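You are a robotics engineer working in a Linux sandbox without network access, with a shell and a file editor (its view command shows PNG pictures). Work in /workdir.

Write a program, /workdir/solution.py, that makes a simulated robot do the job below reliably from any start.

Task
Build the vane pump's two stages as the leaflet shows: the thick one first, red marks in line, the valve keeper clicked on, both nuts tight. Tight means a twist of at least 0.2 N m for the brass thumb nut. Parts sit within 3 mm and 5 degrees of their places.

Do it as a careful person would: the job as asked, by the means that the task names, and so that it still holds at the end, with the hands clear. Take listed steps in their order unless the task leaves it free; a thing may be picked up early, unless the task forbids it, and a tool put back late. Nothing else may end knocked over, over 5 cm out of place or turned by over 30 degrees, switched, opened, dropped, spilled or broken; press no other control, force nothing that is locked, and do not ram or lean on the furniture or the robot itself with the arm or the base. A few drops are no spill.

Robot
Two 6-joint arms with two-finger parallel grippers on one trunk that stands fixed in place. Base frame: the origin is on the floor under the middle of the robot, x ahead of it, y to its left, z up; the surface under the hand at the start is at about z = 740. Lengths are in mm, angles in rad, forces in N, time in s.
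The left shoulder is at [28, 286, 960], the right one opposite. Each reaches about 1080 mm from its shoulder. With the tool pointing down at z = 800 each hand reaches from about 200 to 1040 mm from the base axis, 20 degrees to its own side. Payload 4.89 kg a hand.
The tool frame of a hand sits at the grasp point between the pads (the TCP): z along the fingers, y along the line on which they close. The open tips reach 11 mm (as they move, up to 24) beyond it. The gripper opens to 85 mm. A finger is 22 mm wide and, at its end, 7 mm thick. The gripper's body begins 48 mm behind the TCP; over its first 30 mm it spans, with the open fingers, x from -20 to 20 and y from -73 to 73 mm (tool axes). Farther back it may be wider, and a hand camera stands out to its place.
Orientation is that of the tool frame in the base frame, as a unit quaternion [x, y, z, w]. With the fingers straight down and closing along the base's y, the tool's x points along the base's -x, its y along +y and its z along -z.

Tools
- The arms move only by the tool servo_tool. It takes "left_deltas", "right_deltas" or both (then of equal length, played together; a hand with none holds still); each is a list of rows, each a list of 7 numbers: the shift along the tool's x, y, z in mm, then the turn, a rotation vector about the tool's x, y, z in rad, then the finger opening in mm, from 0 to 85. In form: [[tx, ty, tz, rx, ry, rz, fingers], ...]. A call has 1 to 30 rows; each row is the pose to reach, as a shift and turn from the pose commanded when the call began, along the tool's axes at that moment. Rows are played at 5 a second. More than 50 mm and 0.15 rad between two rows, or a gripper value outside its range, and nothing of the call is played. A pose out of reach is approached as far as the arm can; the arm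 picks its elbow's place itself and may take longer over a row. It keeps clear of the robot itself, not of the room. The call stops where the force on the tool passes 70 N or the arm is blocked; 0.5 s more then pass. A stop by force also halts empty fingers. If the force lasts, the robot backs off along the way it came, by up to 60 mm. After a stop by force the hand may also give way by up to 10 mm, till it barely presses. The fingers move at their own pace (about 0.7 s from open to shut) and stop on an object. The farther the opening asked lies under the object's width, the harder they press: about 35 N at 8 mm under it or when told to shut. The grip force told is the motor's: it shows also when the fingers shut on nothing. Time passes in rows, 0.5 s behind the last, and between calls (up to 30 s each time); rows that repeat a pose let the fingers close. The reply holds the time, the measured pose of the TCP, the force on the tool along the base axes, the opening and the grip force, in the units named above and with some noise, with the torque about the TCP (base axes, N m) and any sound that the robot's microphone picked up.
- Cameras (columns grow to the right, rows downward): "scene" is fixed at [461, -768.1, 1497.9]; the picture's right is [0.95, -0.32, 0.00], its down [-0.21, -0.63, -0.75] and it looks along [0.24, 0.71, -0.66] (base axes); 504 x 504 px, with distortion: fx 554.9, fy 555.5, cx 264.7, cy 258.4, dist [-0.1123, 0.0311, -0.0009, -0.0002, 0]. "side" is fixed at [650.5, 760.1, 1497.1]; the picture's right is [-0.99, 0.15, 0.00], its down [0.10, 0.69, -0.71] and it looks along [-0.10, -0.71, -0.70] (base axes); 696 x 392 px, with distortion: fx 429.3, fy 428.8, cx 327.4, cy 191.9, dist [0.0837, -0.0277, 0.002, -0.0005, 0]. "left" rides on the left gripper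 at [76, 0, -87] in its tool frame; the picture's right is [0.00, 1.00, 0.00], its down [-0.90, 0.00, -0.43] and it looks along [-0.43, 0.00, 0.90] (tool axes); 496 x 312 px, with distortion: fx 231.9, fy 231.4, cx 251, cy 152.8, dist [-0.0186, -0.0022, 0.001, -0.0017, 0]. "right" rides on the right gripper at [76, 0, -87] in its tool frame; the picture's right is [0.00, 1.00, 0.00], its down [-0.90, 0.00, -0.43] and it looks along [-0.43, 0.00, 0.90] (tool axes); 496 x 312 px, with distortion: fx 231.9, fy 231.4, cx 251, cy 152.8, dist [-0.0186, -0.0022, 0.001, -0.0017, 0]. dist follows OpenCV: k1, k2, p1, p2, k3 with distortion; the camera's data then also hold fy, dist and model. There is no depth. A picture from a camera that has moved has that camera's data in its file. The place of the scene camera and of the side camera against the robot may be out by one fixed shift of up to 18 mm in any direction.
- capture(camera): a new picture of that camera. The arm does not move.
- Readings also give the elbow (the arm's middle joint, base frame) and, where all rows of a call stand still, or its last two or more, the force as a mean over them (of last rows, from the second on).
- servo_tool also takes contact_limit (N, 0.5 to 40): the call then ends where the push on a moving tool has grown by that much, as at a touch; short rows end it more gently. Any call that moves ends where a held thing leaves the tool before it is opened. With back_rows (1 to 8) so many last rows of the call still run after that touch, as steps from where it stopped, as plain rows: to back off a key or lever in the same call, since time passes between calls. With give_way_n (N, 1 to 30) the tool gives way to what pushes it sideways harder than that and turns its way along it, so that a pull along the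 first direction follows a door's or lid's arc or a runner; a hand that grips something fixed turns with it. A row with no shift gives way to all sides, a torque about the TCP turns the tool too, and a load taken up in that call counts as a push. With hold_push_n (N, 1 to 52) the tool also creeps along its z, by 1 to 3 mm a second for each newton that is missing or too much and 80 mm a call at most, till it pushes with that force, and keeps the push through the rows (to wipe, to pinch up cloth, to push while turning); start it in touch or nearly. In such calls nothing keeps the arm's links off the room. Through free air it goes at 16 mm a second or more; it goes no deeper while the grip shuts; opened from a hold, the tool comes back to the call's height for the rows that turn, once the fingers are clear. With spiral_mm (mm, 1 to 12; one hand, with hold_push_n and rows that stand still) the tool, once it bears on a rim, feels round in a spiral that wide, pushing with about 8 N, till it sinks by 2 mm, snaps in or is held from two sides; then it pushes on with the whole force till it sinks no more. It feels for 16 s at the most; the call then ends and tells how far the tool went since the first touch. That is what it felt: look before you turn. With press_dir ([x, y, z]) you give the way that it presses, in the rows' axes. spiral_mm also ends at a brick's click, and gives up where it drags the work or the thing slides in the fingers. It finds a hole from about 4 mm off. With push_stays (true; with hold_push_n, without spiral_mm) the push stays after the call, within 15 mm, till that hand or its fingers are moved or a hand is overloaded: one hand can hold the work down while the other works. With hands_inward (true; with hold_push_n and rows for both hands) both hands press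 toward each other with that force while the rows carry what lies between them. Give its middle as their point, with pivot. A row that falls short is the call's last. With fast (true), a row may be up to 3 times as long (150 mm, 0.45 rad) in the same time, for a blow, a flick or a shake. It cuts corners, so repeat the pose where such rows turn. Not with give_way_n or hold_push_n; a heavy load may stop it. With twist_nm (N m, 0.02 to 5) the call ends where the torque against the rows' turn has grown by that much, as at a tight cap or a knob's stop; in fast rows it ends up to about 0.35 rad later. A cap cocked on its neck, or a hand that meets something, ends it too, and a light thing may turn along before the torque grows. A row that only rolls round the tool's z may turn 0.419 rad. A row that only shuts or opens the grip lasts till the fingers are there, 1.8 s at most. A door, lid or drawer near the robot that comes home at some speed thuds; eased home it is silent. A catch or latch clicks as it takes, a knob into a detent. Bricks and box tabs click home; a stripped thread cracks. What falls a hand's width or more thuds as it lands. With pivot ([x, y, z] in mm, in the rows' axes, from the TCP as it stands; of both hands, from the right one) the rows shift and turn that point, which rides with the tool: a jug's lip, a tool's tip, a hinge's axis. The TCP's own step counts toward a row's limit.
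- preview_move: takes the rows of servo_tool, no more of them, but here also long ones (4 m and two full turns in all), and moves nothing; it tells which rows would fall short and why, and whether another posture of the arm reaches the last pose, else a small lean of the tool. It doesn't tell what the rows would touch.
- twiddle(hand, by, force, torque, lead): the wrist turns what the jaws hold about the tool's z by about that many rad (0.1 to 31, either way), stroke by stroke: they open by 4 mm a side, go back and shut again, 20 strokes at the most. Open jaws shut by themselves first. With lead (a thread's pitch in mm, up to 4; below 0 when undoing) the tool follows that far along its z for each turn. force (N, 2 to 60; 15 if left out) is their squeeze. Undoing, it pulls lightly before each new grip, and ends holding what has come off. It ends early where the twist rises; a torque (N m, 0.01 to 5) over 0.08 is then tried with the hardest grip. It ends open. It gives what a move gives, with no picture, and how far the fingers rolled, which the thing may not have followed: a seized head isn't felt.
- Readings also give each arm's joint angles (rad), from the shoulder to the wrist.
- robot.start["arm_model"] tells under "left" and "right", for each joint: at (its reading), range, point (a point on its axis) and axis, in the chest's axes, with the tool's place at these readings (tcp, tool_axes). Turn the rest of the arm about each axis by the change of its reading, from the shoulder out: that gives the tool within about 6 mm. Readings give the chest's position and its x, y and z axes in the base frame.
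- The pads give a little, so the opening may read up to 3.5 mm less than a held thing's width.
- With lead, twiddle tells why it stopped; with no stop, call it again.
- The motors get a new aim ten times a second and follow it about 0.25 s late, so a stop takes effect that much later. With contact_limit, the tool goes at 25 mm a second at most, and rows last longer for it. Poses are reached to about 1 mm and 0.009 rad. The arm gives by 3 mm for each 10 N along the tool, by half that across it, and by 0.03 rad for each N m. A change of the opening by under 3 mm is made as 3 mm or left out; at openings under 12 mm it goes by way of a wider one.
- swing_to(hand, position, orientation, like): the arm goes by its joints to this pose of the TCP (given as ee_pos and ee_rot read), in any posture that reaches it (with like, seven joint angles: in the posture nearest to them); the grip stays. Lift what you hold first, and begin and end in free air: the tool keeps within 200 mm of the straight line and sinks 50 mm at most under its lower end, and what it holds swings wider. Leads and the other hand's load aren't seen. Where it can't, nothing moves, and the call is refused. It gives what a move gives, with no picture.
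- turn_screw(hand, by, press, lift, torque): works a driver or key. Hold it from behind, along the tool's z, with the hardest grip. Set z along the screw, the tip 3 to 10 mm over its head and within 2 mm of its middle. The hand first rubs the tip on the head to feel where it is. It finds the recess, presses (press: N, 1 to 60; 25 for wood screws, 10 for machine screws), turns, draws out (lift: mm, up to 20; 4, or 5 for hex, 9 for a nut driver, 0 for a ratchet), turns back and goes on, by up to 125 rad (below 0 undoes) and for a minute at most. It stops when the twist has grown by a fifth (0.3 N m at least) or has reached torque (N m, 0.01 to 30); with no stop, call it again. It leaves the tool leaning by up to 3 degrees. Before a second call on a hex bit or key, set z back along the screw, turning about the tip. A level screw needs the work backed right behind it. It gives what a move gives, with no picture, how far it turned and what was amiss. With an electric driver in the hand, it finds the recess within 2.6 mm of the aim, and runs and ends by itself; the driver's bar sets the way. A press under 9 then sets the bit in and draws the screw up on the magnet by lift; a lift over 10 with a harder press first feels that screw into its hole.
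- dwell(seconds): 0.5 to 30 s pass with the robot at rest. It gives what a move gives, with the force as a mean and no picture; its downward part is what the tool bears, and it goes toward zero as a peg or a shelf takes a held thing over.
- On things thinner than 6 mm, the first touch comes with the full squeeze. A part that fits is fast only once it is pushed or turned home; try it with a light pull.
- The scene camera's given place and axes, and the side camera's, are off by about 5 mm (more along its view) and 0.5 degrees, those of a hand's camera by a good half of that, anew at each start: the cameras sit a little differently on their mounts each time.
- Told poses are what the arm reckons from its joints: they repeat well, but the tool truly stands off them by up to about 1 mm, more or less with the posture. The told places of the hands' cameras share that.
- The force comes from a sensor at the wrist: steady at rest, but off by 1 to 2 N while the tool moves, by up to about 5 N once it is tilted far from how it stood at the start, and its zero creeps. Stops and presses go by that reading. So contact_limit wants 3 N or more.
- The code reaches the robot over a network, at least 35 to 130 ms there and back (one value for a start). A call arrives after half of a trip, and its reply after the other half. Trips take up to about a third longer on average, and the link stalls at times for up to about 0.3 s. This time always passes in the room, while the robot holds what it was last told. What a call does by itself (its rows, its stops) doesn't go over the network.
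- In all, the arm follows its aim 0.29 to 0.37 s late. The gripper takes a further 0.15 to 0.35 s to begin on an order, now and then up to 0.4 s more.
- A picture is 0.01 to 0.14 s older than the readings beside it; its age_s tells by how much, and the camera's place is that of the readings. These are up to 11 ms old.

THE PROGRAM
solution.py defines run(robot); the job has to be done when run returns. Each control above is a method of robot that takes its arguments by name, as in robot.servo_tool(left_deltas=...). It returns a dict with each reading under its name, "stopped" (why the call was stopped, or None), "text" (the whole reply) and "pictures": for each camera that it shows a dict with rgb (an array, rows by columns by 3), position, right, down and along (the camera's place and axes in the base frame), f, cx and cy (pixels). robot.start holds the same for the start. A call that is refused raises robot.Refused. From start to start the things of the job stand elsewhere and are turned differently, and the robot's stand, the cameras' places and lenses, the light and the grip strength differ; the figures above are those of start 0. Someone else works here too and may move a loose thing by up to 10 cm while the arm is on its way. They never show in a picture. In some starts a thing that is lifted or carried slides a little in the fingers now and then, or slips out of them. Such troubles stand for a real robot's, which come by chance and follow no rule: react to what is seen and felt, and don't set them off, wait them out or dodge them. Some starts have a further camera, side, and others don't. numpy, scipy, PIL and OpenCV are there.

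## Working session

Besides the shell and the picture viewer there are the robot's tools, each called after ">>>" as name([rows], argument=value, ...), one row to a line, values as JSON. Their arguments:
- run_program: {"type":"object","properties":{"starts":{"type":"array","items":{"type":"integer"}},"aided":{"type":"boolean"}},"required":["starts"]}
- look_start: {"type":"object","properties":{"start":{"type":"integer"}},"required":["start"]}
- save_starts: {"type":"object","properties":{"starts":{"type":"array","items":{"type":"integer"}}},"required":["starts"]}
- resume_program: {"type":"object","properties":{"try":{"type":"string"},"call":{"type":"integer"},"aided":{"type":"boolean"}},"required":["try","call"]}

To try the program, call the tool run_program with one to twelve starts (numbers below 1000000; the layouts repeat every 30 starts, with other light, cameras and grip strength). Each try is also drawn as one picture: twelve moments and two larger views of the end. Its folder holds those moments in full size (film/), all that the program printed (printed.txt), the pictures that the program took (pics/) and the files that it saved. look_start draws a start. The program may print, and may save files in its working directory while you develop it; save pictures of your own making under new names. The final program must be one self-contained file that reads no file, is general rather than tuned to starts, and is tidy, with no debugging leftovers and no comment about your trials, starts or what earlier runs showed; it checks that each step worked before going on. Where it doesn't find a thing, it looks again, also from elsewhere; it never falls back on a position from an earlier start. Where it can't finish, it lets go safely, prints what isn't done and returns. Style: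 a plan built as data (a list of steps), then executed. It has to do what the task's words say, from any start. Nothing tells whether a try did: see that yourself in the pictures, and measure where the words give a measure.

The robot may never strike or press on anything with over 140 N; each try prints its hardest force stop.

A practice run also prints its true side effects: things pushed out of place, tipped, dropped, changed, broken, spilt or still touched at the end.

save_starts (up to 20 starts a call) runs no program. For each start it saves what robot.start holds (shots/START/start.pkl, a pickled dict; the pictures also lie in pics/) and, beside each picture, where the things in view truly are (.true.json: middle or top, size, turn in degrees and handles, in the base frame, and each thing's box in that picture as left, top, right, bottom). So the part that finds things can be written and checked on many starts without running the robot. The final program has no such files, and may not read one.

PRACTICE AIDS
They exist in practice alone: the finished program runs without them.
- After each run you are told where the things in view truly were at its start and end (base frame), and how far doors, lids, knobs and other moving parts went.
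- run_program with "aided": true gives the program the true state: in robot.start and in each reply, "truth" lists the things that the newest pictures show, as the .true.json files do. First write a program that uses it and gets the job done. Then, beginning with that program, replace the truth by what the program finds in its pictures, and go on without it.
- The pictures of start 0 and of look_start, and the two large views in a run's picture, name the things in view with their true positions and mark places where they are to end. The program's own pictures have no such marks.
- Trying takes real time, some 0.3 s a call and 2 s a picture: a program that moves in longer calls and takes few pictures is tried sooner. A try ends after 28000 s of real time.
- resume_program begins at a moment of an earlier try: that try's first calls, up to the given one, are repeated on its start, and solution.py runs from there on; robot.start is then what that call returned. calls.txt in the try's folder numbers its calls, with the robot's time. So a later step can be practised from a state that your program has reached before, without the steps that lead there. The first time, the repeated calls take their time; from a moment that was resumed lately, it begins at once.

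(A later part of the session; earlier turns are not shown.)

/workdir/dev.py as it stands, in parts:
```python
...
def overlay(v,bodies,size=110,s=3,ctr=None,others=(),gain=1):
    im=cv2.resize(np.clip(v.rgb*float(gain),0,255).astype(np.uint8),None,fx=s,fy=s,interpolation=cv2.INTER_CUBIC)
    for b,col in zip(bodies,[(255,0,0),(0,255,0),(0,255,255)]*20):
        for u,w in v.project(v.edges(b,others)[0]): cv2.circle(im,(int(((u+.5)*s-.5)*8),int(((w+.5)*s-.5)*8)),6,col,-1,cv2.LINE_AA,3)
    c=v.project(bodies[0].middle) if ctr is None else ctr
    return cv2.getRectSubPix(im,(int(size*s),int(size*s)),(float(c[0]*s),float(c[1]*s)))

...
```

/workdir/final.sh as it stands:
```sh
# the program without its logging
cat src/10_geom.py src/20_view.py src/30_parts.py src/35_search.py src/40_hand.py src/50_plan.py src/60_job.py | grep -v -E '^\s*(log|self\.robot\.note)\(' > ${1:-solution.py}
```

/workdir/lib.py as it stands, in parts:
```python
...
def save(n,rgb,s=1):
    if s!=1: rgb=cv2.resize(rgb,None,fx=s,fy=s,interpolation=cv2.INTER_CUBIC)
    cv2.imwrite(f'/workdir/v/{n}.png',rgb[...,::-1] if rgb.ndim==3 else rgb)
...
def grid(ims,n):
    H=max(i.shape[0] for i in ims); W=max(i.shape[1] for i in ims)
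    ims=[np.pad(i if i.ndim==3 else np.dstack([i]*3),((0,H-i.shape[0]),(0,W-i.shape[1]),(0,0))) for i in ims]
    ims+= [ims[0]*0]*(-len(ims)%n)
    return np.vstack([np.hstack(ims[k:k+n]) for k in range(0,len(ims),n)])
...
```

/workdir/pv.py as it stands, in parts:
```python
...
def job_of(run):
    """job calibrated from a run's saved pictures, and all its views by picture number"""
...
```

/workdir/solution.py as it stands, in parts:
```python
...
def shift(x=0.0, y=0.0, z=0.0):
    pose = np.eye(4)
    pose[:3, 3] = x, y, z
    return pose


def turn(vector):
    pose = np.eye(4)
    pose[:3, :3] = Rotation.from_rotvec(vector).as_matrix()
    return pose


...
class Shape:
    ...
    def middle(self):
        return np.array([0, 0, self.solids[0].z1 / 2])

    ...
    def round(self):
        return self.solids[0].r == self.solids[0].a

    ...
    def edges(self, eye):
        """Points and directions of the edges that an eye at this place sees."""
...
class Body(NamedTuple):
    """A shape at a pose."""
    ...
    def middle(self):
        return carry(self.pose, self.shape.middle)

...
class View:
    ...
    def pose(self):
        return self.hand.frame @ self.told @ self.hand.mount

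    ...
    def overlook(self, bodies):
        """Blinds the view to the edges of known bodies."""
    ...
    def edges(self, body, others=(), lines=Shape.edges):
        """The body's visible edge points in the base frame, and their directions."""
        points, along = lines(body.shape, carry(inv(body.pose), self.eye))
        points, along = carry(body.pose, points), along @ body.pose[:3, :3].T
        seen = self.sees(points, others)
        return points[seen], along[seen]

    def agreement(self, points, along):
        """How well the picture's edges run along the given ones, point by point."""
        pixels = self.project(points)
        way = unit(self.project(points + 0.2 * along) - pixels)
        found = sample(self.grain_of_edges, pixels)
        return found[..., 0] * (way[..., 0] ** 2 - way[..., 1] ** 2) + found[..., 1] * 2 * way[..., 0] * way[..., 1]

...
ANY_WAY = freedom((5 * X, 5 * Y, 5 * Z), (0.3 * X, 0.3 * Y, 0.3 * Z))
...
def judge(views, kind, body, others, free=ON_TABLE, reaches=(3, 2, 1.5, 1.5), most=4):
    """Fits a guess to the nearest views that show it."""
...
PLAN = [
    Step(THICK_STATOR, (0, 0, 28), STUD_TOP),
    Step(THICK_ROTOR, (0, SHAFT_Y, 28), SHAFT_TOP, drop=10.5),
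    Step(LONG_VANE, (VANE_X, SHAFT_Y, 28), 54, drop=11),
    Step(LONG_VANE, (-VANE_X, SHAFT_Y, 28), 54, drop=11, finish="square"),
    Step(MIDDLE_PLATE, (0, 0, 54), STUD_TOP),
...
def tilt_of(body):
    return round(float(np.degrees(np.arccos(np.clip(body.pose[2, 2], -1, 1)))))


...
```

```bash
cd /workdir && cat > lodge.py <<'E'
import solution as S, numpy as np, cv2, copy
from solution import *
def lodged(views, kind, middle, others, seed=0, count=60000, plan=((7, 2000, 10), (5, 1000, 10), (4, 600, 10), (3, 300, 10), (2, 200, 10), (1.5, 12, 1)), span=(60,60,50)):
    chance, shape = np.random.default_rng(seed), kind.shape
    (points, along), (below, _) = (shape.edges(np.array([0, 0, z])) for z in (1e5, -1e5))
    points, along = np.vstack([points, below])[::4] - shape.middle, np.vstack([along, _])[::4]
    turns, places = Rotation.random(count, chance), middle + chance.uniform(-1, 1, (count, 3)) * span
    for blur, kept, brood in plan:
        axes, scores = turns.as_matrix().transpose(0, 2, 1), 0
        for view in map(copy.copy, views):
            view.grain_of_edges = cv2.GaussianBlur(view.grain_of_edges, (0, 0), blur)
            scores += view.agreement(points @ axes + places[:, None], along @ axes).mean(1)
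        best = np.argsort(-scores)[:kept].repeat(brood)
        change = chance.normal(0, blur, (len(best), 6)) * (np.arange(len(best)) % brood > 0)[:, None]
        turns, places = Rotation.from_rotvec(0.015 * change[:, :3]) * turns[best], places[best] + 0.5 * change[:, 3:]
    poses = [shift(*place) @ turn(vector) @ shift(*-shape.middle) for place, vector in zip(places, turns.as_rotvec())]
    return max((judge(views, kind, Body(shape, pose), others, ANY_WAY, (6, 5, 4, 3, 2, 1.5, 1.5), len(views)) for pose in poses), key=lambda part: part.merit)
E
cat > t78.py <<'E'
from pv import *
from lodge import lodged
import time
job,V=job_of('061_start137'); N={v.n:v for v in V}
job.fitted=[S.Body(s.kind.shape,job.pump.pose@S.shift(*s.seat)) for s in S.PLAN[:4]]
views=[N[n] for n in (227,229,232,235)]
for v in views: v.overlook([job.pump,*job.fitted])
for seed in range(3):
    t=time.time(); p=lodged(views,S.MIDDLE_PLATE,job.pump.pose[:3,3]+(0,0,90),job.fixtures,seed)
    print(round(time.time()-t),p.body.middle.round(),round(p.merit,2),S.tilt_of(p.body))
save('a',grid([overlay(v,[p.body],250,1.5) for v in views],4))
E
python3 t78.py
```

```text
8 [681. -81. 875.] 0.46 175
7 [685. -97. 873.] 0.65 175
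7 [777.   1. 842.] 0.06 35
```

```bash
cd /workdir && cp old/final_061.py solution.py && md5sum solution.py && sh final.sh /tmp/check_final.py >/dev/null 2>&1; md5sum /tmp/check_final.py solution.py; wc -l solution.py; ls
```

```text
ad1cc97538d51b09a3665fd662ce3eb5  solution.py
ad1cc97538d51b09a3665fd662ce3eb5  /tmp/check_final.py
ad1cc97538d51b09a3665fd662ce3eb5  solution.py
1842 solution.py
audit.sh
cal.py
calib.pkl
dev.py
f.py
film.py
final.sh
first.pkl
fl.sh
hist.py
lib.py
lodge.py
log.txt
m1.py
m2.py
m3.py
m4.py
mk.sh
mkd.sh
mkr.sh
mkset.py
mksq.sh
mot.py
o1.txt
o2.txt
old
pics
pv.py
reg.py
reg0.pkl
reg0b.pkl
reg1.pkl
replay.py
rt.py
runs
scene3.pkl
sets
shots
sm.sh
solution.py
sq.sh
src
st.py
st62.pkl
start0
t1.py
t10.py
t11.py
t12.py
t13.py
t14.py
t15.py
t16.py
t17.py
t18.py
t19.py
t2.py
t20.py
t21.py
t22.py
t23.py
t24.py
t25.py
t26.py
t27.py
t28.py
t29.py
t3.py
t30.py
t31.py
t32.py
t33.py
t34.py
t35.py
t36.py
t37.py
t38.py
t39.py
t4.py
t40.py
t41.py
t42.py
t43.py
t44.py
t45.py
t46.py
t47.py
t48.py
t49.py
t5.py
t50.py
t51.py
t52.py
t53.py
t54.py
t55.py
t56.py
t57.py
t58.py
t59.py
t6.py
t60.py
t61.py
t62.py
t63.py
t64.py
t65.py
t66.py
t67.py
t68.py
t7.py
t70.py
t71.py
t72.py
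t73.py
t74.py
t75.py
t76.py
t77.py
t78.py
t8.py
t9.py
tidy1.py
upto.py
v
```

```bash
cd /workdir && python3 -m py_compile solution.py && echo compiled; echo '--- imports'; grep -nE '^(import|from) ' solution.py; echo '--- suspicious words'; grep -nEi 'truth|pickle|open\(|imwrite|imread|np\.load|np\.save|\.json|debug|TODO|log\(|\.note\(|trial|start [0-9]|run [0-9]' solution.py; echo '--- prints'; grep -n 'print(' solution.py; echo '--- long lines'; awk 'length>120' solution.py | wc -l; echo '--- head/tail'; sed -n 1,30p solution.py; tail -n 45 solution.py
```

```text
compiled
--- imports
10:import itertools
11:from contextlib import suppress
12:from dataclasses import dataclass
13:from functools import cache, cached_property
14:from typing import NamedTuple
16:import cv2
17:import numpy as np
18:from numpy.linalg import inv, norm
19:from scipy import ndimage
20:from scipy.spatial.transform import Rotation
--- suspicious words
438:        now, before = (np.log(image + 12) for image in (self.smooth, before))
--- prints
1786:            print(f"The {kind.name} slipped out of the fingers.")
1838:        print("The pump is built.")
1841:        print(f"Stopped ({type(trouble).__name__}): {trouble}. Not fitted: {left}.")
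--- long lines
0
--- head/tail
"""Builds the two-stage vane pump.

PLAN lists the parts in the leaflet's order, each with its seat and what finishes it. The hand cameras are
calibrated on the pump's base, and every part is found by matching a model of its edges to their pictures. For each
step the part is seen from close by, gripped, measured in the fingers, lowered by touch and checked on its seat.
A part that was moved, has fallen over or has slipped is searched for, set upright and taken anew.

Lengths are in mm, angles in rad, forces in N and torques in N m.
"""
import itertools
from contextlib import suppress
from dataclasses import dataclass
from functools import cache, cached_property
from typing import NamedTuple

import cv2
import numpy as np
from numpy.linalg import inv, norm
from scipy import ndimage
from scipy.spatial.transform import Rotation

TABLE = 740.0
X, Y, Z = np.eye(3)


# ---------------------------------------------------------------- poses (4 x 4 matrices)

def shift(x=0.0, y=0.0, z=0.0):
    pose = np.eye(4)
    pose[:3, 3] = x, y, z
        self.blanks, self.misses = [], []
        for _ in range(20):
            part = self.find(step.kind)
            hold = self.plan(part, step)
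            if neighbour := self.in_the_way(part, hold):
                part = self.inspect(neighbour)
                if part is None:
                    continue
                hold = self.plan_righting(part)
            if hold.cost > HOPELESS or sum(norm(miss[:2, 3] - part.body.middle[:2]) < 45 for miss in self.misses) > 4:
                self.drag(part)
                self.misses = []
                self.stock.remove(part)
                self.blanks.append(part.body.middle)
            elif self.attempt(part, hold, step):
                break
        else:
            raise Stuck(f"the {step.kind.name} did not go in")
        if step.finish:
            getattr(self, step.finish)(step, hold.end)
        self.fitted.append(Body(step.kind.shape, hold.end))
        self.stock = [part for part in self.stock if self.wanted(part.kind)]

    def withdraw(self):
        """Sets down what a hand still holds and takes both hands away."""
        for hand in self.hands:
            with suppress(Stuck, Slipped, self.robot.Refused):
                if hand.held:
                    self.set_aside(hand, PLAN[len(self.fitted)].kind)
            with suppress(Slipped, self.robot.Refused):
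                self.park(hand)


def run(robot):
    """Does the job, or as much of it as can be done, and leaves the hands clear."""
    builder = Builder(robot)
    try:
        builder.get_ready()
        for step in PLAN:
            builder.fit(step)
        print("The pump is built.")
    except Exception as trouble:
        left = ", ".join(step.kind.name for step in PLAN[len(builder.fitted):])
        print(f"Stopped ({type(trouble).__name__}): {trouble}. Not fitted: {left}.")
    builder.withdraw()
```

```bash
cd /workdir && ls runs | tail -n 12; for d in runs/061_*; do echo "== $d"; tail -n 4 $d/printed.txt; done
```

```text
060_start135
060_start136
061_start137
061_start138
061_start139
061_start140
061_start141
061_start142
061_start143
061_start144
061_start145
061_start149
== runs/061_start137
The middle plate slipped out of the fingers.
Stopped (Stuck): no middle plate was found. Not fitted: middle plate, thin stator, thin rotor, short vane, short vane, end plate, exhaust valve, valve keeper, spacer sleeve, spacer sleeve, oil baffle, thumb nut, thumb nut, inlet strainer.
== runs/061_start138
The pump is built.
== runs/061_start139
The pump is built.
== runs/061_start140
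The pump is built.
== runs/061_start141
The pump is built.
== runs/061_start142
The pump is built.
== runs/061_start143
The pump is built.
== runs/061_start144
The pump is built.
== runs/061_start145
The pump is built.
== runs/061_start149
The pump is built.
```

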